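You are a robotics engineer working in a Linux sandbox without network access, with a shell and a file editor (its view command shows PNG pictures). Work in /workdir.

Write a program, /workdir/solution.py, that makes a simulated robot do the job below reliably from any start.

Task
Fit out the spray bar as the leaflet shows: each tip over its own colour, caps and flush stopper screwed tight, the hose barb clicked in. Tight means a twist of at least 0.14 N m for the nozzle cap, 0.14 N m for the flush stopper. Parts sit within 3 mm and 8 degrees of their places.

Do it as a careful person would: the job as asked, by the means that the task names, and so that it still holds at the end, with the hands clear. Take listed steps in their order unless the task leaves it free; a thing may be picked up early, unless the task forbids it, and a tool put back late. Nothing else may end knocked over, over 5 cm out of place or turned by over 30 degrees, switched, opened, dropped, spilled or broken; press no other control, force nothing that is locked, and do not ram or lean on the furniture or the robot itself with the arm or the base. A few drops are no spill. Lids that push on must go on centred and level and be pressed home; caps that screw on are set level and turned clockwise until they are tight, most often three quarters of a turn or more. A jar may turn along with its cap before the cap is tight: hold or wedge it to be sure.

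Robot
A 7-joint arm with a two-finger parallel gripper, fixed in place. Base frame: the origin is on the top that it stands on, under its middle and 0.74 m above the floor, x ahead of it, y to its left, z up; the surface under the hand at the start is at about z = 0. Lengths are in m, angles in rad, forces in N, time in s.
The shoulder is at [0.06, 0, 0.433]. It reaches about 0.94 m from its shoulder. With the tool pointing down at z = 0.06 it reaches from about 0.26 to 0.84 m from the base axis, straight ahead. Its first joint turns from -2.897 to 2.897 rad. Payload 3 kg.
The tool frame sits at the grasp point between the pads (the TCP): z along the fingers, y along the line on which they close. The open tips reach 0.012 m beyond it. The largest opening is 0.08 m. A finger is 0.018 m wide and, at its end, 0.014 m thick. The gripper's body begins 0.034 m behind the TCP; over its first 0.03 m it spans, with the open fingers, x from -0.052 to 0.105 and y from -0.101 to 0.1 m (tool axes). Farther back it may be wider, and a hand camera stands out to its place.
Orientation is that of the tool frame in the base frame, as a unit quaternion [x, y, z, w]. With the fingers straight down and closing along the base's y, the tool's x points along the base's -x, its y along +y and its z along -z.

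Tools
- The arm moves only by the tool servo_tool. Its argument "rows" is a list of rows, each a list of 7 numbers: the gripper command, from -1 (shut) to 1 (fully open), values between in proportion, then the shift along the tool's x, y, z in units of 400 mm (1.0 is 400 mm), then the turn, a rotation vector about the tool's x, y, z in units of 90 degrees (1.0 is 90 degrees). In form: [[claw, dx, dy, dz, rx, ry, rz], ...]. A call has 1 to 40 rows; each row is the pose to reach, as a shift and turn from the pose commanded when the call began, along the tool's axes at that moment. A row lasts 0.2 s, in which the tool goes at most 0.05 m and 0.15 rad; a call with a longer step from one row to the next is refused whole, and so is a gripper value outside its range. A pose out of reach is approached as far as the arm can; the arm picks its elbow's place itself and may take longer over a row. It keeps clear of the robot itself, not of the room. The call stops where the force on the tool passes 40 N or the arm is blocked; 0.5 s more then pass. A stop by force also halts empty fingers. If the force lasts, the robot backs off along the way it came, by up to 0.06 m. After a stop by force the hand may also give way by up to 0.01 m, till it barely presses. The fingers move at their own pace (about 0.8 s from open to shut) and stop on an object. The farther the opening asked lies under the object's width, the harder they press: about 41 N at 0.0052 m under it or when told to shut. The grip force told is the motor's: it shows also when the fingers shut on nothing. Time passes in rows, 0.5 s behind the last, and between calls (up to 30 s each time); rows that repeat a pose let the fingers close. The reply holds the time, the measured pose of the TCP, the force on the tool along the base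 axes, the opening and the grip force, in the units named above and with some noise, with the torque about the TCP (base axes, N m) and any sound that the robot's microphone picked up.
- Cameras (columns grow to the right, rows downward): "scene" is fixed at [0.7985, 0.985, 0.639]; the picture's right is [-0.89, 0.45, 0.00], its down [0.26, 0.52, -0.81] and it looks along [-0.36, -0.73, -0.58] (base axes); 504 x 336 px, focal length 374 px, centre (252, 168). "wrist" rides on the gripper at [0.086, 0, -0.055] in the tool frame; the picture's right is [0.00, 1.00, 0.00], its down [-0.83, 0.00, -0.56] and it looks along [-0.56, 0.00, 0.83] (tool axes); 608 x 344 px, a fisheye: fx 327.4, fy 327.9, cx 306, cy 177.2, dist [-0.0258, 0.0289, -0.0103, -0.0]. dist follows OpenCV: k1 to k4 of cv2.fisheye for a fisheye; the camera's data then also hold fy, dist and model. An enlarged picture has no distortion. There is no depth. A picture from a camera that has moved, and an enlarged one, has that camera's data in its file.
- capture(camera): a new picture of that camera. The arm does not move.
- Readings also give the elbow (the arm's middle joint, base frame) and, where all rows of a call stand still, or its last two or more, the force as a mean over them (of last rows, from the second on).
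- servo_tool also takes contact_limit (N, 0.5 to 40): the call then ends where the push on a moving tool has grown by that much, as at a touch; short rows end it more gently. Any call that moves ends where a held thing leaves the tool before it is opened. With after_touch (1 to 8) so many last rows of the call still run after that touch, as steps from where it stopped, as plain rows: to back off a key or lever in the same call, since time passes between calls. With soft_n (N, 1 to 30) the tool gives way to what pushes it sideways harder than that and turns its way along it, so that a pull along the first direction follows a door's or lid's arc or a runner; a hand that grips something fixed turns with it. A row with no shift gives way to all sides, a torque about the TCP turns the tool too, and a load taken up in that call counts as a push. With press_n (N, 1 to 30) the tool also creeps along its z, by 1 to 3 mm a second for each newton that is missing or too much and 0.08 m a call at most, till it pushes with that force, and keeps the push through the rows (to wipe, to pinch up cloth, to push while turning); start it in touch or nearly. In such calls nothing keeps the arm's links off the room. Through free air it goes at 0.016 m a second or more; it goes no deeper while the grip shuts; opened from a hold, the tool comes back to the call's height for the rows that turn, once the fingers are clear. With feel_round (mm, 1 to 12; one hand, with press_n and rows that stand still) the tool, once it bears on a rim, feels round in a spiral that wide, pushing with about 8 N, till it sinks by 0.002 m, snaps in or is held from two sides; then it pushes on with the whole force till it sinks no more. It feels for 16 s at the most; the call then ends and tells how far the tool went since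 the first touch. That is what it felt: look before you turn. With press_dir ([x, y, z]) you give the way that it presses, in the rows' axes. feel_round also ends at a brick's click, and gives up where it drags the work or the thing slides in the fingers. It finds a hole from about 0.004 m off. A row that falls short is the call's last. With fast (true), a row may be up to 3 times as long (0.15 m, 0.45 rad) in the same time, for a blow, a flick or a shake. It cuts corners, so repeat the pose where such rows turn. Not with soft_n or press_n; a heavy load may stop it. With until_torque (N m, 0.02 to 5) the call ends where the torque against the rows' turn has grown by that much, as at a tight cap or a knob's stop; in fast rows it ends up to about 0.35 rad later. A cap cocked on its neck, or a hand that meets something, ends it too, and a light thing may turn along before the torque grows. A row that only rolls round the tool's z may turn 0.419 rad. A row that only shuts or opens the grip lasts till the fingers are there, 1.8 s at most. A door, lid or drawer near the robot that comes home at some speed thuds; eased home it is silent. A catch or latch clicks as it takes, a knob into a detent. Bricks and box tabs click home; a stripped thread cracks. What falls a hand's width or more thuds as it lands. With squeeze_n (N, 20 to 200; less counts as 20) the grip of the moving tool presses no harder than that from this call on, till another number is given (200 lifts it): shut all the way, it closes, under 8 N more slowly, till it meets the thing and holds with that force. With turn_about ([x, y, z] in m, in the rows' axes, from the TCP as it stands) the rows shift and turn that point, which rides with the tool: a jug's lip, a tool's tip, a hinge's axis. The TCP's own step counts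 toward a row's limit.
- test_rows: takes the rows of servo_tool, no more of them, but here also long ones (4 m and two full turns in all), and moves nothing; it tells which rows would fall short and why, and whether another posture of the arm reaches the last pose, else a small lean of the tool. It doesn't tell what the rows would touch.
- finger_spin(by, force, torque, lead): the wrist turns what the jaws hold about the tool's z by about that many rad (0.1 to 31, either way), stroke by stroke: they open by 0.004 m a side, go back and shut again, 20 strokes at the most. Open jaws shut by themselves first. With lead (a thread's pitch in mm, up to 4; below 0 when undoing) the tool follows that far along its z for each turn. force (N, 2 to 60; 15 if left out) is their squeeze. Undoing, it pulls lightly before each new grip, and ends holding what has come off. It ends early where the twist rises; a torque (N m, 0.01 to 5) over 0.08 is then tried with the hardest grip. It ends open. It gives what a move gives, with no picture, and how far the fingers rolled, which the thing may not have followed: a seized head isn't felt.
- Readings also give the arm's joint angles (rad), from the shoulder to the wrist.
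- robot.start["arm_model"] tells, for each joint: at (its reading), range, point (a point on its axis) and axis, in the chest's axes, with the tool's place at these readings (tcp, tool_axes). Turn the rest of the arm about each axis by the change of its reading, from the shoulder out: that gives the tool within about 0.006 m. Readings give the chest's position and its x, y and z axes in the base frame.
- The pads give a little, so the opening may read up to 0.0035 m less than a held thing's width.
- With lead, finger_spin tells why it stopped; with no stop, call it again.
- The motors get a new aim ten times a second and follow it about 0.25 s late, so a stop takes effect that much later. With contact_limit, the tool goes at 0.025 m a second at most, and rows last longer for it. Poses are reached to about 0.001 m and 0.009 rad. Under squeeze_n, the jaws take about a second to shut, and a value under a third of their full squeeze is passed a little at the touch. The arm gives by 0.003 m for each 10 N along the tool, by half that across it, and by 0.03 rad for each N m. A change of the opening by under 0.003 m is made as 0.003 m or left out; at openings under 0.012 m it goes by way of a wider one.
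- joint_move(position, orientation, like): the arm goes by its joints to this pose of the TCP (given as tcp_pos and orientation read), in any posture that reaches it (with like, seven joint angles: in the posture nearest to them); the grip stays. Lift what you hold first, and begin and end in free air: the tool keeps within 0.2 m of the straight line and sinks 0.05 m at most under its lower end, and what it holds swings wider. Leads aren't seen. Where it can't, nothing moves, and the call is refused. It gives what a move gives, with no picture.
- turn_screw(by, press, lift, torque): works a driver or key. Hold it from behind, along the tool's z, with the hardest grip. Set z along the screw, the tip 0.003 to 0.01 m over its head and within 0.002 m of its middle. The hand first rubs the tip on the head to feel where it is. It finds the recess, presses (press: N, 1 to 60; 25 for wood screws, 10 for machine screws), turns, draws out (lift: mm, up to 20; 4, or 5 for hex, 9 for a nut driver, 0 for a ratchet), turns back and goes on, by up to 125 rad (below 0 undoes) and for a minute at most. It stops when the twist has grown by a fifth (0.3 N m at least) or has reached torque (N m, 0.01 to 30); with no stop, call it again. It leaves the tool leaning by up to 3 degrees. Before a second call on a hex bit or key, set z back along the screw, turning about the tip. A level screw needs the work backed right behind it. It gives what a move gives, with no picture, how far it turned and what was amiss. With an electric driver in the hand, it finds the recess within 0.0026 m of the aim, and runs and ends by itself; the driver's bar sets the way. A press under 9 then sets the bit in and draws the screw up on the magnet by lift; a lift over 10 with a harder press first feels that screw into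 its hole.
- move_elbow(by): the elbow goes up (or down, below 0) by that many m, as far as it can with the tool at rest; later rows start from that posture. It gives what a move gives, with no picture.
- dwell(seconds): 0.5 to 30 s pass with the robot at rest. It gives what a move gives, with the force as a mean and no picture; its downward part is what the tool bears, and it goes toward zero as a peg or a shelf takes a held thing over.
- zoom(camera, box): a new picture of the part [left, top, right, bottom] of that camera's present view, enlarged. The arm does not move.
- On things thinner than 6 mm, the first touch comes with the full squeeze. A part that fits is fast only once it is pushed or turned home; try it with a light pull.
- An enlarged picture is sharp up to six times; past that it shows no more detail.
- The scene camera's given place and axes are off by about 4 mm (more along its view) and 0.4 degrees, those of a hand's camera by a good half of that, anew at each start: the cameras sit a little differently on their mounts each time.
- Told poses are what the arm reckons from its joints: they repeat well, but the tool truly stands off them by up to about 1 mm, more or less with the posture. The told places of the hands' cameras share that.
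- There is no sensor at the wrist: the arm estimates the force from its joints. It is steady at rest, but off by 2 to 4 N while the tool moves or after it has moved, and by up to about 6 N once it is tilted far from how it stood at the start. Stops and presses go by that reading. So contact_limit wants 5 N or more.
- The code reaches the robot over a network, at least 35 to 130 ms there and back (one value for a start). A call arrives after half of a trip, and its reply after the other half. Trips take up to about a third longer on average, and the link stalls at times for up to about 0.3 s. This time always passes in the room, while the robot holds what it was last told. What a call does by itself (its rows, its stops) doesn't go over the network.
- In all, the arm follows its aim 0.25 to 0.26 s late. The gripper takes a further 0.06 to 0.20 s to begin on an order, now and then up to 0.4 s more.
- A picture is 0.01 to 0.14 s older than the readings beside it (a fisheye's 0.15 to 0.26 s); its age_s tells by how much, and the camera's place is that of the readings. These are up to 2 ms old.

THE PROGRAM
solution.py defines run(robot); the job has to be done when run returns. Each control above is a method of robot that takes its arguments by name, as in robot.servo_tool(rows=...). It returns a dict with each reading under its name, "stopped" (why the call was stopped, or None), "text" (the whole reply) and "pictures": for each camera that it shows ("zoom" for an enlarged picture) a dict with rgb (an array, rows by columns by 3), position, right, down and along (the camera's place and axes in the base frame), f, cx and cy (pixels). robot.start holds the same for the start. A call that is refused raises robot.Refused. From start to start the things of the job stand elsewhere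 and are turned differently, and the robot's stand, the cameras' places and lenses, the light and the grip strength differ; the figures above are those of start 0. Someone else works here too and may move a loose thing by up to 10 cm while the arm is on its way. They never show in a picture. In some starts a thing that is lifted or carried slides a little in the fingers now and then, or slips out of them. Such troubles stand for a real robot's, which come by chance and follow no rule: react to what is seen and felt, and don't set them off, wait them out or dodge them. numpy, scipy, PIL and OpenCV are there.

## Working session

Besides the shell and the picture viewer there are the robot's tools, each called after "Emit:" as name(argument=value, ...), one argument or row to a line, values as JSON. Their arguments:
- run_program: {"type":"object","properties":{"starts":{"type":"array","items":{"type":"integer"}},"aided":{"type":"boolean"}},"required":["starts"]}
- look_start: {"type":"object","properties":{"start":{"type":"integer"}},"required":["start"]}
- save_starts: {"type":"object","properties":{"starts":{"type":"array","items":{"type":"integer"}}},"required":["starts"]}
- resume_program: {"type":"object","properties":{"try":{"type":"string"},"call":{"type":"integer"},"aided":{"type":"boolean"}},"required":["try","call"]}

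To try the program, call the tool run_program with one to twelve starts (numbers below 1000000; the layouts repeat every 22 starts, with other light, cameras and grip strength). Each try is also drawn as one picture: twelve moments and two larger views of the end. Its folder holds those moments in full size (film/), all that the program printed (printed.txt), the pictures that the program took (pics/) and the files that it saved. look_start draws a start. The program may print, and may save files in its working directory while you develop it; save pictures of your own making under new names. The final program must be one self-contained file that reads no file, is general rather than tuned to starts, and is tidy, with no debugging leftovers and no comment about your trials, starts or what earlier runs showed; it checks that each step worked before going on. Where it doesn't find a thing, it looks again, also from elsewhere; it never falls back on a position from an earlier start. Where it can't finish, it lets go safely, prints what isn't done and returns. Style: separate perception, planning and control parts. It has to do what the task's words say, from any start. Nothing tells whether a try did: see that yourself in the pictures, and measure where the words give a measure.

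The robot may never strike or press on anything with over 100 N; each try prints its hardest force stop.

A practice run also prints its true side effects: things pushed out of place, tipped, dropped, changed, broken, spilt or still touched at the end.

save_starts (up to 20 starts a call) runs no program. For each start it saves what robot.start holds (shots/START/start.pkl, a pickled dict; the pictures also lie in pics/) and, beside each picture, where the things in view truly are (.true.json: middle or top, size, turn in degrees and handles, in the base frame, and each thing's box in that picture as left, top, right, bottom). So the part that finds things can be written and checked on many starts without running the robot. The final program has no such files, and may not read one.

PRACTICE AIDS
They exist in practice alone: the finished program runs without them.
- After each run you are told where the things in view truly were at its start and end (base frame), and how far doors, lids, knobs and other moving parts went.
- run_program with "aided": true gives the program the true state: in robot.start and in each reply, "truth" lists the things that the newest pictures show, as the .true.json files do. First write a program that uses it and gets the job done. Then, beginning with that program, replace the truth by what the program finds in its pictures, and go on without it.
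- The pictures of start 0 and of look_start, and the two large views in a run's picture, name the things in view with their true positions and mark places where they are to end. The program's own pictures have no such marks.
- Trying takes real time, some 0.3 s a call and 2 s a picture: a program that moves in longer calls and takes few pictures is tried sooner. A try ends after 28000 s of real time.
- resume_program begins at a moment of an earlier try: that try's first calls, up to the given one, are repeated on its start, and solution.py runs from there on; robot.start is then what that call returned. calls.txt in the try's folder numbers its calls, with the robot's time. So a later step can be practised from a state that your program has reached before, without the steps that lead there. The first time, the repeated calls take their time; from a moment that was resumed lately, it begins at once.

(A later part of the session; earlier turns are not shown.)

```bash
cd /workdir && cat src/f_plan.py
```

```text
FINGER_SKIN = skin(FINGER, 6 * MM)
HAND_SKIN = np.vstack([skin(piece, 17 * MM) for piece in HAND])
WRIST_BALLS = np.array([[0, 0, -130, 47], [0, -60, -135, 35], [0, 0, -170, 52], [0, 0, -210, 56], [0, 0, -250, 52]]) * MM
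FAR = 0.03
HIGH = 0.17                  # from this height on, a joint move may stray as far as it can without touching the bar


def hand_balls(gap, load=None):
    """The hand at that opening, and what it holds, as balls in the tool's frame: x, y, z and radius."""
    finger = FINGER_SKIN + [0, gap / 2, 0]
    parts = [(finger, 0), (finger * [1, -1, 1], 0), (HAND_SKIN, 3 * MM)]
    if load is not None:
        parts.append((load.pose.apply(load.kind.points[::4]), 0))
    return np.vstack([np.column_stack([points, np.full(len(points), radius)]) for points, radius in parts] + [WRIST_BALLS])


class Room:
    """What the hand and the arm have to keep clear of: the table at its level, and solids with their padding."""

    def __init__(self, level, solids, padded=()):
        self.level, self.lumps = level, []
        for (piece, pose), padding in [(s, 0.0) for s in (BERTH, *solids)] + [(s, 0.012) for s in padded]:
            points, normals = pose.apply(piece.points), piece.planes[:, :3] @ pose.R.T
            self.lumps.append((points.min(0) - padding, points.max(0) + padding,
                               normals, piece.planes[:, 3] - normals @ pose.p - padding))

    def distance(self, points, radii, berth=True):
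        """The least gap between the solids and each row of balls, up to FAR."""
        gaps = np.full(points.shape[:2], FAR)
        reach = radii + FAR
        low, high = (points - reach[:, None]).min(1), (points + reach[:, None]).max(1)
        for lump_low, lump_high, normals, offsets in self.lumps[0 if berth else 1:]:
            rows = np.flatnonzero(np.all((high > lump_low) & (low < lump_high), axis=1))
            row, ball = np.nonzero(points[rows, :, 2] - reach < lump_high[2])
            near = points[rows[row], ball]
            keep = np.all((near + reach[ball, None] > lump_low) & (near - reach[ball, None] < lump_high), axis=1)
            at = rows[row[keep]], ball[keep]
            gaps[at] = np.minimum(gaps[at], (near[keep] @ normals.T + offsets).max(1) - radii[at[1]])
        return gaps.min(1)

    def hand_gaps(self, p, R, balls):
        """For each tool pose: the gap to the solids and the gap to the table."""
        points = p[:, None] + balls[:, :3] @ R.transpose(0, 2, 1)
        return self.distance(points, balls[:, 3]), (points[..., 2] - balls[:, 3]).min(1) - self.level

    def arm_gaps(self, points, axes):
        """For each posture: the gap between the wrist or forearm and anything else."""
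        wrist, elbow, side = points[:, 5], points[:, 3], axes[:, 5]
        balls = np.stack([wrist + share * (elbow - wrist) + s * side
                          for share, half in ((0, 0.065), (0.2, 0.055), (0.45, 0.045)) for s in (-half, 0, half)], 1)
        radii = np.full(balls.shape[1], 0.06)
        return np.minimum(self.distance(balls, radii, berth=False), (balls[..., 2] - radii).min(1) - self.level)

    def in_sight(self, origin, targets):
        """The share of the targets that no solid hides from the origin."""
        points = origin + np.linspace(0.15, 0.985, 60)[:, None] * (np.atleast_2d(targets) - origin)[:, None]
        return float(np.mean(self.distance(points, np.zeros(60), berth=False) > 0))


@dataclass(eq=False)
class Way:
    """A way in from free air to a working pose, in straight stretches."""
    poses: list              # the first lies in free air, the last is the working pose
    gap: float               # the fingers' opening on the way
    cost: float
    note: object = None
    posture: np.ndarray = None

    def steps(self, length=8 * MM):
        counts = [int(np.ceil(a.gap_to(b)[0] / length)) for a, b in zip(self.poses, self.poses[1:])]
        return [Pose(a.p + k / n * (b.p - a.p), b.R) for a, b, n in zip(self.poses, self.poses[1:], counts)
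                for k in range(n)] + self.poses[-1:]


def crowding(gaps, wanted=8 * MM):
    return 3 * np.maximum(0, 1 - gaps / wanted) ** 2


def within_finger(x, z):
    """How far a point lies within the finger's outline, as seen along the line on which it closes."""
    return np.minimum(0.009 - np.abs(x), 0.012 - z)


def pad_seat(hold, axis, up, height):
    """Where on the pads (x, z of the tool) a hold's middle should lie, and how firm that is (0 to 1).

    axis and up are the part's axis and the vertical in the tool's axes; height is the hold's above the floor.
    """
    middle, length = np.mean(hold.span) * MM, np.ptp(hold.span) * MM
    seats = np.stack(np.meshgrid(np.arange(-9, 9.1, 0.5), [0], np.arange(-3, 12.1, 0.5)), -1).reshape(-1, 3) * MM
    tips = FINGER.points[FINGER.points[:, 2] > -0.01] * [1, 0, 1]
    along, above = (tips[None] - seats[:, None]) @ axis + middle, (tips[None] - seats[:, None]) @ up + height
    allowed = (along.min(1) >= hold.lowest * MM) & (above.min(1) > 0.8 * MM)
    line = seats[:, None] + np.linspace(-0.5, 0.5, 7)[:, None] * length * axis
    inside = np.minimum(within_finger(line[..., 0], line[..., 2]), line[..., 2] + 0.005)
    firmness = np.clip(inside / min(3 * MM, length / 2), 0, 1).mean(1) * allowed
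    best = np.argmax(firmness - np.linalg.norm(seats - [0, 0, 0.006], axis=1))
    return seats[best], firmness[best]


def closing_lines(thing, hold):
    """The level directions along which the pads may close on a part, each with a cost."""
    axis = thing.pose.axis
    if hold.across:
        spin, leeway = hold.across
        offsets = np.arange(-leeway, leeway + 1, 8)
        lines = [(thing.pose.R @ flat(np.radians(spin + offset)), 0.6 * (offset / max(leeway, 1)) ** 2) for offset in offsets]
    elif abs(axis[2]) > 0.9:
        lines = [(flat(angle), 0.0) for angle in np.radians(np.arange(0, 180, 10))]
    else:
        lines = [(unit(np.cross(axis, UP)), 0.0)]
    return [(sign * flat(heading(line)), cost + 10 * line[2] ** 2) for line, cost in lines if abs(line[2]) < 0.35 for sign in (1, -1)]


def grasp_poses(thing):
    """Every tool pose that takes the part by one of its holds, with the width held and a cost."""
    standing = thing.standing
    pitches = (0, -12, -24, -36, -46, 12, 24) if standing else range(-48, 31, 6)
    lean = 4 if thing.kind is SEAL and not thing.perched else 20
    seats = {}
    for rank, hold in enumerate(thing.kind.holds):
        middle = thing.pose.apply(UP * np.mean(hold.span) * MM)
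        height = middle[2] - thing.floor + (8 * MM if thing.perched else 0.5 * MM if thing.kind is SEAL else 0)
        for (line, extra), pitch in itertools.product(closing_lines(thing, hold), pitches):
            R = tool_axes(heading(line) - np.pi / 2, np.radians(pitch))
            key = rank, *np.round(thing.pose.axis @ R, 1), pitch
            if key not in seats:
                seats[key] = pad_seat(hold, thing.pose.axis @ R, R[2], height)
            seat, firmness = seats[key]
            if firmness > 0.15:
                cost = extra + 2 * rank + 2.5 * (1 - firmness) + (abs(pitch) / lean if standing else (pitch / 50) ** 2)
                yield Pose(middle - R @ seat, R), hold.width * MM, cost


def pinch_poses(thing):
    """Tool poses that pinch the part anywhere between two opposite bulges, with the width held and a cost."""
    points = thing.pose.apply(thing.kind.skin)
    first = heading(thing.pose.R[:, 0] if thing.standing else thing.pose.axis)
    for yaw, pitch in itertools.product(first + np.radians(np.arange(0, 360, 10)), (0, -16, -32, -46, 14, 28)):
        R = tool_axes(yaw, np.radians(pitch))
        tips = thing.floor - (FINGER.points @ R[2]).min()
        places = np.array([thing.middle * [1, 1, 0] + ahead * MM * flat(yaw) + (tips + above * MM) * UP
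                           for ahead in np.arange(-22.5, 23, 2.5) for above in (1, 4, 7, 11)])
        x, y, z = np.moveaxis((points @ R)[None] - (places @ R)[:, None], -1, 0)
        depth = within_finger(x, z)
        reach, contact, firmness = [], [], []
        for side in (y, -y):
            reach.append(np.where(depth > -0.8 * MM, side, -np.inf).max(1))
            touching = (side > reach[-1][:, None] - 0.5 * MM) & (depth > 0) & (z > -0.005)
            firmness.append(np.where(touching, depth, 0).max(1))
            contact.append([np.sum(c * touching, 1) / np.maximum(touching.sum(1), 1) for c in (x, z)])
        firmness, width = np.minimum(*firmness), np.maximum(reach[0] + reach[1], MM)
        askew = np.linalg.norm(np.subtract(*contact), axis=0) / width
        costs = 8 * askew + 2.5 * np.maximum(0, 1 - firmness / (5 * MM)) + abs(pitch) / 40
        for k in np.flatnonzero((firmness > 1.8 * MM) & (askew < 0.35) & (width > 4.5 * MM)):
            yield Pose(places[k] + R[:, 1] * (reach[0][k] - reach[1][k]) / 2, R), round(width[k] / MM) * MM, costs[k]


def pressing_poses(thing):
    """Tool poses in which a fingertip, or both shut, bear on a crest of the part, with the opening and a cost."""
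    points = thing.pose.apply(thing.kind.skin)
    near = cKDTree(points[:, :2]).query_ball_point(points[:, :2], 3 * MM)
    crests, spots = points[points[:, 2] > np.array([points[k, 2].max() for k in near]) - 0.5 * MM], []
    for crest in crests[np.argsort(np.linalg.norm((crests - thing.middle)[:, :2], axis=1) - 3 * crests[:, 2])]:
        if all(np.linalg.norm((crest - spot)[:2]) > 6 * MM for spot in spots):
            spots.append(crest)
    for yaw, pitch in itertools.product(range(0, 360, 15), (0, -15, 15, -30, 30, -45, -57)):
        R = tool_axes(np.radians(yaw), np.radians(pitch))
        for spot, x, (gap, y) in itertools.product(spots, (9 * np.sign(pitch),) if pitch else (0, -6, 6), ((0, 0), (0, -8), (0, 8), (34, -21), (34, 21))):
            pose = Pose(spot - R @ [x * MM, y * MM, FINGER.points[:, 2].max()], R)
            local = pose.local(points)
            if np.all((within_finger(local[:, 0], local[:, 2]) < 0.5 * MM) | (np.abs(np.abs(local[:, 1]) - (gap / 2 + 7) * MM) > 8 * MM)):
                yield pose, gap * MM, abs(pitch) / 10 + (y != 0) + (abs(x) == 6) + 250 * np.linalg.norm((spot - thing.middle)[:2])


def restings(load):
    """Axes in which a held part can be let go so that it lies still, the hand leaning no more than it can; the best first."""
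    kind, pitches = load.kind, np.radians(np.arange(-48, 33, 2))
    choices = np.array([tool_axes(0, pitch) for pitch in pitches]) @ load.pose.R
    spins = np.array([turn(spin * UP) for spin in np.radians(np.arange(0, 360, 180 if kind.winged else 4))])
    found = []
    for rest in kind.rests:
        misfits = np.arccos(np.clip(choices[:, 2] @ (spins @ kind.rest_axes(rest)[2]).T, -1, 1)).min(1)
        k = np.argmin(misfits + 0.05 * np.abs(pitches))
        found.append((max(misfits[k], 0.35), rest[0] == 180, abs(pitches[k]), k))
    return [choices[k] for misfit, *_, k in sorted(found) if misfit == min(found)[0]]


def lifting_poses(thing):
    """Tool poses that take the part in any way. One that lies upside down is best taken so that it can be laid on its side."""
    stuck = {}
    for pose, width, cost in itertools.chain(grasp_poses(thing), pinch_poses(thing)):
        key = pose.R.tobytes()
        if key not in stuck:
            stuck[key] = thing.pose.axis[2] < -0.8 and restings(in_hand(thing, pose))[0][2, 2] < -0.8
        yield pose, width, cost + 10 * stuck[key]


class Planner:
    """Chooses viewpoints, grasps, placings and routes in a room."""

    def __init__(self, kinematics, room, posture, misses):
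        self.kinematics, self.room, self.posture, self.misses = kinematics, room, posture, misses

    def sift(self, ways, load=None, least=1.2 * MM):
        """Yields those of the ways that the arm can go, roughly the cheapest first."""
        if ways:
            spare = np.minimum(*(self.kinematics.spare_reach(*stacked([way.poses[k] for way in ways])) for k in (0, -1)))
            ways = list(itertools.compress(ways, spare > 0))
        for gap in {way.gap for way in ways}:
            group, balls = [way for way in ways if way.gap == gap], hand_balls(gap)
            poses = list({way.poses[-1]: None for way in group})
            gaps, heights = self.room.hand_gaps(*stacked(poses), balls)
            costs = dict(itertools.compress(zip(poses, crowding(gaps)), (gaps > least) & (heights > 0)))
            for way in group:
                way.cost += costs.get(way.poses[-1], np.inf)
        ways, served = sorted((way for way in ways if way.cost < np.inf), key=lambda way: way.cost), set()
        while ways := [way for way in ways if way.poses[-1] not in served]:
            batch, ways = ways[:40], ways[40:]
            inner, reached = self.kinematics.inverse([way.poses[-1] for way in batch], free=lambda q: self._arm_gaps(q) > 0)
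            outer, entered = self.kinematics.inverse([way.poses[0] for way in batch], inner)
            gaps = np.minimum(self._arm_gaps(inner), self._arm_gaps(outer))
            costs = (np.maximum(self.kinematics.strain(inner), self.kinematics.strain(outer)) + crowding(gaps, 0.02)
                     + 0.12 * np.abs(outer - self.posture).max(1) + 0.5 * np.abs(outer - inner).max(1))
            for way, posture, cost in zip(batch, outer, costs):
                way.posture, way.cost = posture, way.cost + cost
            for way in sorted(itertools.compress(batch, reached & entered & (gaps > 0)), key=lambda way: way.cost):
                if way.poses[-1] not in served and self._free(way, load(way) if load else None, least):
                    served.add(way.poses[-1])
                    yield way
            served.update(way.poses[-1] for way in itertools.compress(batch, ~reached))

    def _arm_gaps(self, q):
        return self.room.arm_gaps(*self.kinematics.forward(q)[2:])

    def _free(self, way, load, least):
        p, R = stacked(way.steps())
        gaps = self.room.hand_gaps(p, R, hand_balls(way.gap))[0]
        if load is not None:
            points = p[:, None] + load.pose.apply(load.kind.points[::2]) @ R.transpose(0, 2, 1)
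            carried = self.room.distance(points, np.zeros(points.shape[1]))
            if carried.min() < min(carried[-1] - 0.5 * MM, least):
                return False
        return gaps.min() > least and gaps[0] > 6 * MM

    def viewpoints(self, eye, target, distance, tilt, gap, unlike=(), aside=0.0, rolls=(0,), leeway=25):
        """Poses that show the target about tilt degrees off the vertical, from other sides than the rays in unlike.

        The target comes aside degrees under the picture's middle; the camera is rolled by one of the rolls.
        """
        way = eye.told.R @ [0, np.sin(np.radians(aside)), np.cos(np.radians(aside))]
        slant = np.degrees(angle_between(way, UP))
        probes = target + np.vstack([ring(8 * MM, 0, 6), [0, 0, 0]]) + 3 * MM * UP
        ways = []
        for yaw, more, farther, roll in itertools.product(range(0, 360, 20), (0, -0.5, 0.5, 1, 1.6), (1, 0.8, 1.3), rolls):
            R = tool_axes(np.radians(yaw), np.radians(tilt + more * leeway - slant)) @ turn(np.radians(roll) * way)
            ray = R @ way
            camera = target - farther * distance * ray
            cost = abs(more) + 3 * abs(np.log(farther)) + sum(3 * max(0, 1 - angle_between(ray, other) / 0.8) for other in unlike)
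            ways.append(Way([Pose(camera - R @ eye.told.p, R)], gap, cost, camera))
        for way in ways:
            way.cost += np.inf if way.poses[0].p[2] < self.room.level + 0.06 else 0
        found = itertools.islice(self.sift(ways, least=0.015), 30)
        return sorted(found, key=lambda way: way.cost + 5 * (1 - self.room.in_sight(way.note, probes)))

    def grasps(self, thing, poses):
        """Ways to the poses, with the width held as their note: from above, along the fingers or low from the side."""
        ways = []
        for pose, width, cost in () if thing.kind is SEAL and not thing.standing else poses:
            cost += self._distrust(pose)
            side = unit(np.cross(pose.R[:, 1], UP))
            tracks = [([0.06 * UP], 0), ([0.06 * UP - 0.035 * pose.axis, -0.035 * pose.axis], 0.6)]
            tracks += [([0.06 * UP + s * side, 0.003 * UP + s * side, 0.002 * UP], 1.2) for s in (-0.035, 0.035)]
            for (play, narrow), (track, awkward) in itertools.product(((12 * MM, 0), (5 * MM, 0.8)), tracks):
                ways.append(Way([pose.shifted(shift) for shift in track] + [pose], width + play, cost + narrow + awkward, width))
        return self.sift(ways, lambda way: in_hand(thing, way.poses[-1]))

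    def _distrust(self, pose):
        """A cost for poses like those that have failed."""
        return sum(4 * (pose.R[:, 1] @ miss.R[:, 1]) ** 8 * max(0, 1 - angle_between(pose.axis, miss.axis) / 0.6)
                   for miss in self.misses if np.linalg.norm(pose.p - miss.p) < 0.015)

    def placings(self, load, width, seat, step=15, drop=7 * MM):
        """Ways that set the held part down in the seat's pose, turned about the vertical as suits the arm.

        Where the fingers can't go all the way down, the way ends a little higher and the part is to drop.
        """
        middle = seat.apply(load.kind.centre)
        goals = [seat.turned(spin * UP, middle) for spin in np.radians(np.arange(0, 360, step))]
        poses = [goal @ load.pose.inverse() for goal in goals]
        (p, R), rises = stacked(poses), np.arange(0, drop + 0.1 * MM, 0.5 * MM)
        clear = np.array([np.minimum(*self.room.hand_gaps(p + rise * UP, R, hand_balls(width))) > 0.6 * MM for rise in rises])
        ways = [Way([pose.shifted((rise + 0.045) * UP), pose.shifted(rise * UP)], width + 8 * MM,
                    100 * rise + angle_between(pose.axis, -UP) ** 2, goal)
                for pose, goal, rise, possible in zip(poses, goals, rises[clear.argmax(0)], clear.any(0)) if possible]
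        return self.sift(ways, least=0.3 * MM)

    def transfers(self, thing, seat):
        """Yields the grasps from which a part can be brought to its seat, roughly the cheapest first."""
        grasps, placings = itertools.islice(self.grasps(thing, grasp_poses(thing)), 64), {}
        while batch := list(itertools.islice(grasps, 8)):
            for grasp in batch:
                load = in_hand(thing, grasp.poses[-1])
                key = grasp.note, *np.round(load.pose.axis, 1)
                if key not in placings:
                    placings[key] = next(self.placings(load, grasp.note, seat), None)
                grasp.cost += placings[key].cost if placings[key] else np.inf
            yield from sorted((grasp for grasp in batch if grasp.cost < np.inf), key=lambda grasp: grasp.cost)

    def stagings(self, load, width, places, seat):
        """Yields ways to lay the held part down at one of the places: first those from which it can go on to the seat."""
        spare = []
        for place, R in itertools.product(places, restings(load)):
            for way in itertools.islice(self.placings(load, width, load.kind.resting(place, R), 45, 14 * MM), 4):
                if len(spare) < 24 and not next(self.transfers(Thing(load.kind, way.note), seat), None):
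                    spare.append(way)
                elif len(spare) < 24:
                    yield way
        yield from spare

    def drags(self, thing):
        """Ways to press the fingertips on a part and draw it into the open, if they can over no plate's edge."""
        points = thing.pose.apply(thing.kind.skin)
        pulls, costs = [length * flat(angle) for length in (0.03, 0.055) for angle in np.radians(np.arange(0, 360, 15))], []
        for pull in pulls:
            track = np.linspace(0, 1, 12)[:, None, None] * pull
            gaps = self.room.distance(points + (track + 2 * MM * UP), np.zeros(len(points)))
            borne = self.room.distance([*thing.middle[:2], thing.floor - 3 * MM] + 1.3 * track, np.zeros(1)) < 0
            rolling = np.linalg.norm(np.cross(thing.pose.axis, unit(pull))) * (4 if thing.kind is SEAL else 1)
            costs.append(crowding(gaps[-1], FAR) + 2 * max(0, min(gaps[0], MM) - gaps.min()) / MM + 8 * (borne.all() != borne.any()) + rolling)
        ways = []
        for (touch, gap, cost), k in itertools.product(pressing_poses(thing), np.argsort(costs)[:5]):
            track = pulls[k] + 0.05 * UP, pulls[k] + 3 * MM * UP, 3 * MM * UP
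            ways.append(Way([*map(touch.shifted, track), touch], gap, cost + costs[k] + self._distrust(touch)))
        return self.sift(ways)

    def pats(self, seal):
        """Ways to bring the fingertips down on a seal, either side of the strainer's stem."""
        top = seal.pose.p + (2 * SEAL.centre[2] + FINGER.points[:, 2].max() + 1.5 * MM) * UP
        poses = [Pose(top, tool_axes(yaw)) for yaw in np.radians(np.arange(0, 360, 22.5))]
        return self.sift([Way([pose.shifted(0.03 * UP), pose], 11 * MM, self._distrust(pose)) for pose in poses], least=0)

    def route(self, goal, gap, load=None):
        """Legs that lead to the goal posture along straight, free lines of the joints; None if there are none.

        A leg is the posture at its end, and whether the tool is to be steered there rather than swung by a joint move.
        """
        balls, ends = hand_balls(gap, load), np.array([self.posture, goal])
        end_gaps, end_heights = self._posture_gaps(ends, balls)

        def free(postures):
            away = np.abs(postures[:, None] - ends).max(2)
            gaps, heights = self._posture_gaps(postures, balls)
            return ((gaps >= np.minimum(0.012, (end_gaps - 1.5 * MM + 0.03 * away).min(1)))
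                    & (heights >= np.minimum(0.04, (end_heights - 2 * MM + 0.03 * away).min(1))))

        nodes, known = ends, {}
        for source in (self._stopovers, self._detours):
            more = source(ends)
            nodes = np.vstack([nodes, more[free(more)] if len(more) else more])
            if chain := self._search(nodes, free, known):
                return [leg for a, b in zip(chain, chain[1:]) for leg in self._legs(nodes[a], nodes[b])]
        return None

    def _manners(self, q):
        """For each two postures: whether their line runs low, and whether steering the tool along it leads to about its end."""
        heights = self.kinematics.forward((q[:, None] + q).reshape(-1, 7) / 2)[0][:, 2].reshape(len(q), -1)
        low = np.diag(heights) < HIGH
        idle = np.abs(np.sum((q[:, None] - q) * self.kinematics.idle_motion(q), axis=-1))
        return low[:, None] | low | (heights < HIGH - 0.01), np.maximum(idle, idle.T) < 0.35

    def _search(self, nodes, free, known):
        """The best chain of free lines from the first node to the second. Lines are tested only as needed."""
        lengths, (low, steerable) = np.abs(nodes[:, None] - nodes).max(2), self._manners(nodes)
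        costs = lengths + 0.8 + 10 * (low & ~steerable) + 15 * np.maximum(0, self.kinematics.forward(nodes)[0][:, 2] - 0.2)
        while len(known) < 150:
            for (a, b), passable in known.items():
                costs[a, b] = costs[a, b] if passable else np.inf
            before = dijkstra(costs, indices=0, return_predecessors=True)[1]
            if before[1] < 0:
                break
            chain = [1]
            while chain[0]:
                chain.insert(0, before[chain[0]])
            for a, b in zip(chain, chain[1:]):
                if (a, b) not in known:
                    known[a, b] = free(np.linspace(nodes[a], nodes[b], int(lengths[a, b] / 0.03) + 4)).all()
                if not known[a, b]:
                    break
            else:
                return chain
        return None

    def _detours(self, ends):
        """Postures strewn about the ends and between them."""
        chance = np.random.default_rng(0)
        shares = np.clip(chance.uniform(-0.5, 1.5, (120, 1)), 0, 1)
        postures = ends[0] + shares * (ends[1] - ends[0]) + chance.normal([0, -0.2, 0, -0.2, 0, 0, 0], 0.3, (120, 7))
        return np.clip(postures, self.kinematics.low + 0.1, self.kinematics.high - 0.1)

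    def _stopovers(self, ends):
        """Postures over either end, and upright ones between and beside them."""
        p, R = self.kinematics.forward(ends)[:2]
        lifted = [(Pose(p[k] + rise * UP, R[k]), ends[k]) for k in (0, 1)
                  for rise in (0.04, max(HIGH + 2 * MM - p[k, 2], 0.08), 0.24)]
        for share, height in itertools.product((0, 0.33, 0.67, 1), (0.2, 0.38)):
            seed = ends[0] + share * (ends[1] - ends[0])
            place, axes = (x[0] for x in self.kinematics.forward(seed)[:2])
            for reach in (np.clip(np.hypot(*place[:2]), 0.36, 0.7), 0.42):
                lifted.append((Pose(reach * flat(heading(place)) + height * UP, tool_axes(heading(np.cross(axes[:, 1], UP)))), seed))
        q, ok = self.kinematics.inverse([pose for pose, _ in lifted], np.array([seed for _, seed in lifted]))
        return q[ok]

    def _posture_gaps(self, q, balls):
        p, R, points, axes = self.kinematics.forward(q)
        gaps, heights = self.room.hand_gaps(p, R, balls)
        return np.minimum(gaps, self.room.arm_gaps(points, axes)), heights

    def _legs(self, a, b):
        """A low line is steered if it can be, else cut into short joint moves. Others are cut till the tool goes fairly straight."""
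        low, steerable = (manner[0, 1] for manner in self._manners(np.array([a, b])))
        if low:
            return [(b, True)] if steerable else [(q, False) for q in np.linspace(a, b, int(np.abs(b - a).max() / 0.6) + 2)[1:]]
        p = self.kinematics.forward(np.linspace(a, b, 20))[0]
        if np.linalg.norm(p - np.linspace(p[0], p[-1], len(p)), axis=1).max() < 0.14 and p[:, 2].min() > min(p[[0, -1], 2]) - 0.03:
            return [(b, False)]
        return self._legs(a, (a + b) / 2) + self._legs((a + b) / 2, b)


def room_of(site, without=None):
    """The room as far as it is known. Before the bar is found, anything may stand about up to 0.29 m high."""
    if site.bar is None:
        return Room(0.29, STAND)
    things = [thing for thing in (*site.loose, *site.fitted, *site.unchecked.values()) if thing is not without]
    padded = [(piece, site.bar.pose) for piece in BEYOND] + ([(LEAFLET, site.leaflet)] if site.leaflet else [])
    return Room(site.bar.level, site.furniture + [solid for thing in things for solid in thing.solids], padded)


def free_places(site, views, near):
    """Places on bare table, within easy reach and well clear of everything, the handiest first."""
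    grid = level_grid(site.bar.pose.p, 0.5, 0.005)
    bare, seen = from_above(views, grid, lambda view: view.evidence("table"))
    room = ndimage.distance_transform_edt(seen & (bare > 0.5)) * 0.005
    places, room = grid[::4, ::4].reshape(-1, 3), room[::4, ::4].ravel()
    x, y, _ = site.bar.pose.local(places).T
    apart = np.min([np.linalg.norm(places - thing.middle, axis=1) for thing in site.loose] + [np.full(len(places), 0.13)], axis=0)
    costs = (np.linalg.norm(places - near, axis=1) + 3 * np.maximum(0, np.abs(np.hypot(*places[:, :2].T) - 0.52) - 0.1)
             + 8 * np.maximum(0, 0.14 - np.hypot(np.maximum(0, np.abs(x) - 0.2), y)) + 3 * (0.13 - apart)
             + 8 * np.maximum(0, 0.06 - room) + 2 * np.maximum(0, -y - 0.05))
    return places[[k for k in np.argsort(costs) if room[k] > 0.03 and apart[k] > 0.05]]
```

```bash
cd /workdir && cat tools/mc.py | head -50; cat tools/dev.py | head -60
```

```text
"""mc.py SEED N : how parts that lie near the bar can be got at, at their step and on the bare bar"""
exec(open('tools/dev.py').read())
rng=np.random.default_rng(int(sys.argv[1]))
KS=[(STRAINER,2,NOZZLES[2]),(TIPS['green'],8,NOZZLES[2]),(CAP,11,NOZZLES[2]),(BARB,12,INLET),(STOPPER,13,FLUSH)]
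W={}
def how(site,pl,t,seat):
    p=pl(t)
    if next(p.transfers(t,seat),None): return 'T'
    if next(p.grasps(t,lifting_poses(t)),None): return 'L'
    w=next(p.drags(t),None)
    return 'D%d'%-np.degrees(np.arcsin(w.poses[-1].R[2,0])) if w else 'NONE'
for i in range(int(sys.argv[2])):
  for kind,upto,port in KS:
    r=RUNS[rng.integers(len(RUNS))]
    if r not in W: W[r]=world(r,14)
    site,pl,eye=W[r]; allf=site.__dict__.setdefault('allf',list(site.fitted)); site.fitted=allf[:upto]
    site.fitted=[Thing(f.kind,f.pose.turned(rng.uniform(0,6.3)*UP)) for f in site.fitted]; site.loose=[]
    while 1:
        x,y=rng.uniform(-.21,.21),rng.uniform(.026,.046)*rng.choice([-1,1])
        t=Thing(kind,kind.resting(site.bar.pose.apply([x,y,0]),turn(rng.uniform(0,6.3)*UP)@kind.rest_axes(kind.rests[0])))
        pts=t.pose.apply(kind.skin)
        if pl().room.distance(pts[None],np.zeros(len(pts)),False)[0]>3*MM: break
    site.loose=[t]; a=how(site,pl,t,site.seat(kind,port)); b=''
    if a[0] not in 'TL':
        site.fitted=[]; b='bare '+how(site,pl,t,site.seat(kind,port))
    print(kind.name,a,b,'|',r[5:],round(x*1000),round(y*1000),flush=True)
"""exec'd by the offline scripts: loads src and adds drawing helpers"""
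import glob,pickle,sys,time
for _f in sorted(glob.glob('src/[a-z]_*.py')): exec(compile(open(_f).read(),_f,'exec'))
from tools.data import *
from tools.mont import mont
np.set_printoptions(precision=4,suppress=True,linewidth=170)
def view_of(l,eye): return View(l['pic'],tool_pose(l['arm']),l['arm']['finger_gap'],eye)
def bgr(v): return np.ascontiguousarray(v.rgb[...,::-1])
def draw_solids(im,v,solids,c=(0,255,0)):
    for piece,pose in solids:
        cv2.polylines(im,[cv2.convexHull(np.round(np.clip(v.project(pose.apply(piece.points)),-1e4,1e4)*16).astype(np.int32))],True,c,1,cv2.LINE_AA,4)
    return im
def draw_thing(im,v,t,c=(0,255,0),others=()):
    _,px,_=outline(v,t,others)
    for p in px: cv2.circle(im,tuple(np.round(p*16).astype(int)),10,c,-1,cv2.LINE_AA,4)
    return im
def crop(im,c,h,out=None):
    o=out or 2*h; z=o/(2*h)
    return cv2.warpAffine(im,np.array([[z,0,o/2-z*c[0]],[0,z,o/2-z*c[1]]]),(o,o),flags=cv2.INTER_CUBIC)
def label(im,t,row=0): cv2.putText(im,t,(3,13+14*row),0,0.45,(0,255,255),1); return im
def tilt_of(p): return np.degrees(angle_between(p.axis,UP))
CAL=pickle.load(open('/workdir/tools/calib.pkl','rb'))
def setup(r):
    L=log(r); eye=Eye(L[-1]['start']); eye.learn_table([view_of(l,eye) for l in L if l['tag']=='over'])
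    c=CAL[r]; eye.mount=Pose(c[0],c[1]); return L,eye,Bar(Pose(c[2],c[3]),dict(zip(NOZZLES,('yellow','purple','green'))))
def zoomed(v,P,half,out=600,gain=1.5):
    import copy; v=copy.copy(v); c=v.project(P); h=half*v.scale(P); z=out/(2*h)
    im=crop(np.clip(bgr(v)*gain,0,255).astype(np.uint8),c,h,out); v.centre=(v.centre-c)*z+out/2; v.f*=z; v.frame=np.array([out,out]); return im,v
def start0():
    L=pickle.load(open('runs/007_start0/log.pkl','rb')); eye=Eye(pickle.load(open('shots/0/start.pkl','rb')))
    eye.learn_table([view_of(l,eye) for l in L[32:]])
    bar=Bar(Pose(np.array([0.435,0.2717,0]),turn(np.pi/4*UP)),{},{})
    P=dict(F=FLUSH,Y=NOZZLES[0],P=NOZZLES[1],G=NOZZLES[2],I=INLET)
    S=[find_bore(view_of(l,eye),bar,P[l['tag'][4]],0.006) for l in L if l['tag'].startswith('port')]
    S=[s for s in S if s and angle_between(s.view.camera.R@s.place,-UP)>0.3]
    bar,res=calibrate(eye,bar,S); return L,eye,bar,res
KN={'nozzle strainer':STRAINER,'rubber seal':SEAL,'nozzle cap':CAP,'hose barb':BARB,'flush stopper':STOPPER,**{p+' nozzle tip':k for p,k in TIPS.items()}}
LEAF={r:Pose(*x) for r,x in pickle.load(open('/workdir/tools/leaf.pkl','rb')).items()}
def true_things(r,L=None):
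    """things from the truth; lying ones by the pictures"""
    L,eye,bar=setup(r); out=[]
    for t in L[-1]['truth']:
        if t['name'] not in KN: continue
        k=KN[t['name']]
        if t['tilt']==0 and not k.winged: out.append(Thing(k,Pose(np.array([*t['centre'][:2],t['foot_top_z'][0]]),np.eye(3)))); continue
        V=[view_of(l,eye) for l in L if l['tag'] in(t['name'],'survey')]; V=[v for v in V if v.holds(v.project(np.array(t['centre'])),15) and not v.cover(v.fingers,3)[tuple(v.project(np.array(t['centre'])).astype(int)[::-1])]]
        V.sort(key=lambda v:-v.f); fl=0.005*(t['foot_top_z'][0]>0.003) if t['tilt']==0 else 0.005*(t['centre'][2]>0.0125)
        f=identify(V[:1],k,np.array([*t['centre'][:2],fl]),bar.solids,0.012)
        out.append(Thing(k,f.pose.shifted([0,0,fl-f.floor]),f.match))
    return out
KB={k.name:k for k in KINDS}
def load(run):
    """a dev run's log: (log, eye, site, view getter)"""
    r=sorted(glob.glob('runs/%s*'%run))[-1] if not run.startswith('runs') else run
    G=pickle.load(open(r+'/log.pkl','rb')); eye=Eye(G['start']); eye.table=G['table']; eye.mount=Pose(*G['mount']); site=Site()
    site.bar=Bar(Pose(*G['bar']),{}); site.leaflet=G['leaflet'] and Pose(*G['leaflet'])
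    site.racks={k:Pose(site.bar.pose.apply(np.append(k.place,0)*MM),site.bar.pose.R) for k in RACKS}
    def V(n):
        l=G['views'][n]; site.loose,site.fitted=([Thing(KB[k],Pose(p,R),m) for k,p,R,m in l[x]] for x in('loose','fitted'))
        v=View(dict(rgb=cv2.imdecode(l['jpg'],1),f=l['f'],cx=l['c'][0],cy=l['c'][1]),Pose(*l['tool']),l['gap'],eye); v.n=n; v.truth=l['truth']
```

```bash
cd /workdir && cat src/c_see.py
```

```text
# ---------------------------------------------------------------------------- perception

# Colours are judged against the table's: hue (degrees, from red over yellow) and its leeway.
HUES = {"red": (15, 27), "orange": (55, 13), "brass": (80, 13), "yellow": (80, 13),
        "green": (180, 35), "blue": (243, 24), "purple": (292, 22)}


def soft(x):
    return np.clip(0.5 + 0.5 * x, 0, 1)


def tones(rgb):
    """Redness, yellowness and lightness of each pixel, as logarithms."""
    r, g, b = cv2.split(np.log(cv2.GaussianBlur(rgb.astype(np.float32), (0, 0), 0.8) + 12))
    return cv2.merge([r - g, (r + g) / 2 - b, (r + g + b) / 3])


def sample(image, pixels):
    """The image's values at the pixels; zero outside it."""
    grid = np.asarray(pixels, np.float32).reshape(-1, 2)
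    rows = np.resize(grid, (len(grid) // 1000 + 1, 1000, 2)) if len(grid) else np.zeros((1, 1, 2), np.float32)
    values = cv2.remap(image, rows, None, cv2.INTER_LINEAR)
    return values.reshape(-1, *image.shape[2:])[:len(grid)].reshape(*np.shape(pixels)[:-1], *image.shape[2:])


class Eye:
    """The hand's camera: where it sits on the tool, and how it sees the table's colour."""

    def __init__(self, start):
        picture = start["pictures"]["wrist"]
        axes = Rotation.from_matrix(np.array([picture[k] for k in ("right", "down", "along")]).T).as_matrix()
        self.told = tool_pose(start).inverse() @ Pose(np.array(picture["position"]), axes)
        self.mount = self.told
        self.f, self.centre = picture["f"], np.array([picture["cx"], picture["cy"]])
        self.frame = np.array(picture["rgb"].shape[1::-1])
        self.table = np.array([0.07, 0.22, 4.9], np.float32)

    def learn_table(self, views):
        """Of the colours that fill much of the pictures, the table's is the yellowest."""
        values = np.vstack([tones(view.rgb)[::4, ::4].reshape(-1, 3) for view in views])
        values = values[values[:, 2] > 3.9]
        tries = values[::len(values) // 400 + 1]
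        alike = np.linalg.norm(values[None, :, :2] - tries[:, None, :2], axis=2) < 0.035
        shares = alike.mean(axis=1)
        chosen = alike[np.argmax(np.where(shares >= min(0.06, shares.max()), tries[:, 1], -np.inf))]
        for _ in range(4):
            self.table = np.median(values[chosen], axis=0)
            chosen = np.linalg.norm(values[:, :2] - self.table[:2], axis=1) < 0.045

    def box(self, tool, target, half):
        """The part of the picture that shows the target and what lies within half of it."""
        way = (tool @ self.mount).local(target)
        middle = self.centre + self.f * angle_between(way, UP) * unit(way[:2])
        size = np.clip(self.f * np.arctan(half / np.linalg.norm(way)), 40, self.frame[1] / 2)
        middle = np.clip(middle, size, self.frame - size)
        return [float(v) for v in (*(middle - size), *(middle + size))]


class View:
    """An enlarged picture from the hand, with the tool's pose and opening when it was taken."""

    def __init__(self, picture, tool, gap, eye):
        self.rgb, self.f = np.asarray(picture["rgb"]), picture["f"]
        self.centre = np.array([picture["cx"], picture["cy"]])
        self.frame = np.array(self.rgb.shape[1::-1])
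        self.tool, self.gap, self.eye = tool, gap, eye
        self._evidence = {}

    @property
    def camera(self):
        return self.tool @ self.eye.mount

    def project(self, points):
        local = self.camera.local(points)
        return local[..., :2] / np.maximum(local[..., 2:], 0.01) * self.f + self.centre

    def rays(self, pixels):
        way = (np.asarray(pixels, float) - self.centre) / self.f
        return unit(np.concatenate([way, np.ones_like(way[..., :1])], -1) @ self.camera.R.T)

    def on_level(self, pixels, height):
        rays, origin = self.rays(pixels), self.camera.p
        return origin + rays * (height - origin[2]) / np.minimum(rays[..., 2:], -0.05)

    def scale(self, point):
        """Pixels for each metre at that point."""
        return self.f / max(self.camera.local(point)[2], 0.02)

    def holds(self, pixels, margin=0):
        return np.all((pixels >= margin) & (pixels < self.frame - 1 - margin), axis=-1)

    @property
    def fingers(self):
        return fingers(self.tool, self.gap)

    def cover(self, solids, grow=0):
        """The pixels that the solids take up, grown by so many pixels."""
        mask = np.zeros(self.rgb.shape[:2], np.uint8)
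        for piece, pose in solids:
            points = pose.apply(piece.points)
            depth = self.camera.local(points)[:, 2] - 0.02
            front, back = points[depth > 0], points[depth <= 0]
            share = depth[depth > 0, None] / (depth[depth > 0, None] - depth[depth <= 0])
            cuts = front[:, None] + share[..., None] * (back - front[:, None])
            if len(front):
                pixels = self.project(np.vstack([front, cuts.reshape(-1, 3)]))
                cv2.fillConvexPoly(mask, cv2.convexHull(np.round(pixels).astype(np.int32)), 1)
        return cv2.dilate(mask, np.ones((2 * int(grow) + 1,) * 2, np.uint8)) > 0

    @cached_property
    def tone(self):
        return tones(self.rgb) - self.eye.table

    @cached_property
    def backdrop(self):
        """The lightness of what lies round each pixel, within some 4 cm."""
        width = int(np.clip(9 * self.frame[0] / (0.07 * self.scale(self.on_level(self.frame / 2, 0))), 12, 150))
        small = cv2.resize(self.tone[..., 2], (width, width), interpolation=cv2.INTER_AREA)
        return cv2.resize(ndimage.percentile_filter(small, 60, size=9, mode="reflect"), tuple(self.frame))

    def evidence(self, paint):
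        """How much each pixel looks like that paint, from 0 to 1."""
        if paint not in self._evidence:
            self._evidence[paint] = self._judge(paint).astype(np.float32)
        return self._evidence[paint]

    def _judge(self, paint):
        red, yellow, light = cv2.split(self.tone)
        if paint in HUES:
            hue, leeway = np.radians(HUES[paint])
            off = np.abs(wrap(np.arctan2(yellow + 0.1, red + 0.04) - hue))
            return soft((np.hypot(red + 0.04, yellow + 0.1) - 0.38) / 0.1) * soft((leeway - off) / 0.08)
        if paint == "table":
            return soft((0.075 - np.hypot(red, yellow - 0.05 * np.minimum(light, 0))) / 0.03) * soft((light + 1.1) / 0.1)
        if paint == "paper":
            return soft((0.05 - np.hypot(red + 0.04, yellow + 0.14)) / 0.02) * soft((light + 0.4) / 0.1)
        grey = soft((0.12 - np.hypot(red + 0.07, (yellow + 0.18) / 2)) / 0.03)
        if paint == "white":
            lift = light - self.backdrop
            return grey * soft((-0.085 - yellow) / 0.03) * soft((yellow + 0.205) / 0.04 + lift / 0.2)
        if paint == "black":
            return grey * soft((self.backdrop - light - 0.45) / 0.15)
        return grey * soft((-0.65 - light) / 0.15)


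def outline(view, thing, others):
    """Points on the part of a thing's outline that shows, with their pixels and outward normals."""
    step, origin = 0.7 * MM * view.scale(thing.middle), view.camera.p
    found = []
    for piece in (p for p in thing.kind.pieces if p.paint):
        points = thing.pose.apply(piece.points)
        pixels = view.project(points)
        order = cv2.convexHull(pixels.astype(np.float32), returnPoints=False)[:, 0]
        order = np.append(order, order[0])
        sides = np.diff(pixels[order], axis=0)
        run = np.append(0, np.cumsum(np.linalg.norm(sides, axis=1)))
        at = np.arange(step / 2, run[-1], max(step, 1.5))
        along = unit(sides[np.searchsorted(run, at) - 1])
        points = np.stack([np.interp(at, run, c) for c in points[order].T], 1)
        found.append((points, np.stack([along[:, 1], -along[:, 0]], 1), np.full(len(at), id(piece))))
    points, normals, owner = (np.concatenate(column) for column in zip(*found))
    pixels, depth = view.project(points), np.linalg.norm(points - origin, axis=1)
    outside, inside = view.rays(pixels + 0.4 * step * normals), view.rays(pixels - 0.4 * step * normals)
    shown = view.holds(pixels, 6)
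    for piece, pose in thing.solids + list(others):
        entry = piece.entry(pose.local(origin), outside @ pose.R)
        limit = np.inf if piece.paint == thing.kind.paint else depth
        shown &= (entry >= limit) | (owner == id(piece))
    for piece, pose in view.fingers:
        for rays in (outside, inside):
            shown &= np.isinf(piece.entry(pose.local(origin), rays @ pose.R))
    return points[shown], pixels[shown], normals[shown]


def find_edges(view, paint, pixels, normals, reach):
    """How far outward of each pixel the paint ends, within reach, and how clear that edge is."""
    width = 3
    steps = np.arange(-int(reach) - 2 * width, int(reach) + 2 * width + 1)
    lines = pixels[:, None] + steps[:, None] * normals[:, None]
    tone = sample(view.tone, lines)
    profile = -tone[..., 2] / 0.6 if paint in ("black", "bore") else sample(view.evidence(paint), lines)
    drop = ndimage.correlate1d(profile, np.r_[np.ones(width), 0, -np.ones(width)] / width, axis=1)
    drop = np.where(view.holds(lines, width + 1), drop, 0)[:, 2 * width:-2 * width]
    near = np.exp(-0.5 * (steps[2 * width:-2 * width] / max(reach, 1)) ** 2)
    rows, best = np.arange(len(pixels)), np.argmax(drop * near, axis=1)
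    colour = sample(view.rgb.astype(np.float32), lines)
    change = np.linalg.norm(ndimage.gaussian_filter1d(colour, 0.8, axis=1, order=1), axis=2)
    window = best[:, None] + 2 * width + np.arange(-width, width + 1)
    peak = window[rows, np.argmax(change[rows[:, None], window] * np.hanning(2 * width + 7)[3:-3], axis=1)]
    a, b, c = (change[rows, peak + k] for k in (-1, 0, 1))
    shift = np.clip(0.5 * (a - c) / np.minimum(a - 2 * b + c, -1e-6), -0.5, 0.5)
    return steps[peak] + shift, soft((drop[rows, best] - 0.3) / 0.15)


def edge_terms(view, thing, others, span):
    """For each outline point: how it follows the thing's motion, how far off its edge is, and how clear."""
    points, pixels, normals = outline(view, thing, others)
    if len(points) < 12:
        return np.zeros((1, 7)), np.zeros(1), np.zeros(1), np.ones(1)
    scale = view.scale(thing.middle)
    offsets, clear = find_edges(view, thing.kind.paint, pixels, normals, max(span * scale, 2))
    local = view.camera.local(points)
    slope = np.column_stack([normals, -np.sum(normals * local[:, :2], 1) / local[:, 2]]) @ view.camera.R.T
    J = np.column_stack([slope, np.cross(points - thing.middle, slope), np.ones(len(points))])
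    return J, offsets * local[:, 2] / view.f, clear, np.full(len(points), 1 / scale)


def fit(views, thing, spread, axes=np.eye(3), others=(), reach=3 * MM):
    """Moves a thing till its outline lies on the pictures' edges.

    spread tells how far its middle (m) and its turn (rad) may be off, along and about the axes.
    """
    kind, pose, match = thing.kind, thing.pose, 0.0
    stiffness = np.diag(np.append(1 / np.square(spread), (0.06 * MM) ** -2))
    stiffness[:3, :3], stiffness[3:6, 3:6] = (axes @ s @ axes.T for s in (stiffness[:3, :3], stiffness[3:6, 3:6]))
    for span in np.geomspace(reach, 0.4 * MM, 7):
        now = Thing(kind, pose)
        terms = [edge_terms(view, now, others, span) for view in views]
        J, offsets, clear, pixel = (np.concatenate(column) for column in zip(*terms))
        drift = np.concatenate([now.middle - thing.middle, rotvec_of(pose.R @ thing.pose.R.T), [0]])
        move, tolerance = np.zeros(7), np.maximum(max(span / 3, 0.25 * MM), 0.8 * pixel)
        for _ in range(5):
            weight = clear / (1 + ((offsets - J @ move) / tolerance) ** 2) ** 2 / tolerance ** 2
            move = np.linalg.solve(J.T @ (J * weight[:, None]) + stiffness, J.T @ (weight * offsets) - stiffness @ drift)
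        pose = pose.turned(move[3:6], now.middle).shifted(move[:3])
        match = float(np.mean(clear * (np.abs(offsets - J @ move) < np.maximum(0.4 * MM, 1.2 * pixel))))
    return Thing(kind, pose, match)


def search(view, kind, poses, reach, hidden=None):
    """The one of the poses that, slid level by up to reach, covers the kind's paint best."""
    middle = poses[0].apply(kind.centre)
    zoom = min(1.0, 1.6 / MM / view.scale(middle))
    half, slide = (int(np.ceil(zoom * view.scale(middle) * 1.2 * d)) for d in (kind.size + 3 * MM, reach))
    corner = zoom * view.project(middle) - half
    warp = np.column_stack([zoom * np.eye(2), slide - corner])
    evidence = view.evidence(kind.paint)
    if kind is SEAL:
        evidence = np.maximum(evidence, small_holes(evidence > 0.5, (6 * MM * view.scale(middle)) ** 2 * np.pi))
    seen = ~view.cover(view.fingers) if hidden is None else ~(hidden | view.cover(view.fingers))
    vote = cv2.warpAffine(cv2.GaussianBlur((2 * evidence - 1) * seen, (0, 0), 0.4 / zoom), warp, (2 * (half + slide) + 1,) * 2)
    best = (-np.inf,)
    for pose in poses:
        mask = np.zeros((2 * half + 1,) * 2, np.uint8)
        for piece in sorted(kind.pieces, key=lambda p: -np.linalg.norm(pose.apply(p.points.mean(0)) - view.camera.p)):
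            pixels = zoom * view.project(pose.apply(piece.points)) - corner
            cv2.fillConvexPoly(mask, cv2.convexHull(np.round(16 * pixels).astype(np.int32)), int(bool(piece.paint)), shift=4)
        _, score, _, at = cv2.minMaxLoc(cv2.matchTemplate(vote, mask.astype(np.float32), cv2.TM_CCORR))
        best = max(best, (score, pose, mask, at), key=lambda b: b[0])
    _, pose, mask, (u, v) = best
    patch = vote[v:v + 2 * half + 1, u:u + 2 * half + 1]
    near = cv2.dilate(mask, np.ones((2 * int(3 * MM * zoom * view.scale(middle)) + 1,) * 2, np.uint8)) > 0
    both, inside = np.sum((patch > 0) & (mask > 0)), mask > 0
    either = both + np.sum((patch < 0) & inside) + np.sum((patch > 0) & near & ~inside) + 0.3 * np.sum((patch == 0) & inside)
    old = pose.apply(kind.centre)
    new = view.on_level(view.project(old) + (np.array([u, v]) - slide) / zoom, old[2])
    return Thing(kind, pose.shifted(new - old), both / max(either, 1))


def small_holes(mask, area):
    _, labels, stats, _ = cv2.connectedComponentsWithStats((~mask).astype(np.uint8), connectivity=4)
    return ((stats[:, cv2.CC_STAT_AREA] < area)[labels] & ~mask).astype(np.float32)


def resting_poses(kind, rest, place):
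    sweep = 360 if rest[0] % 180 else 180 if kind.winged else 1
    return [kind.resting(place, turn(yaw * UP) @ kind.rest_axes(rest)) for yaw in np.radians(np.arange(0, sweep, 12))]
```

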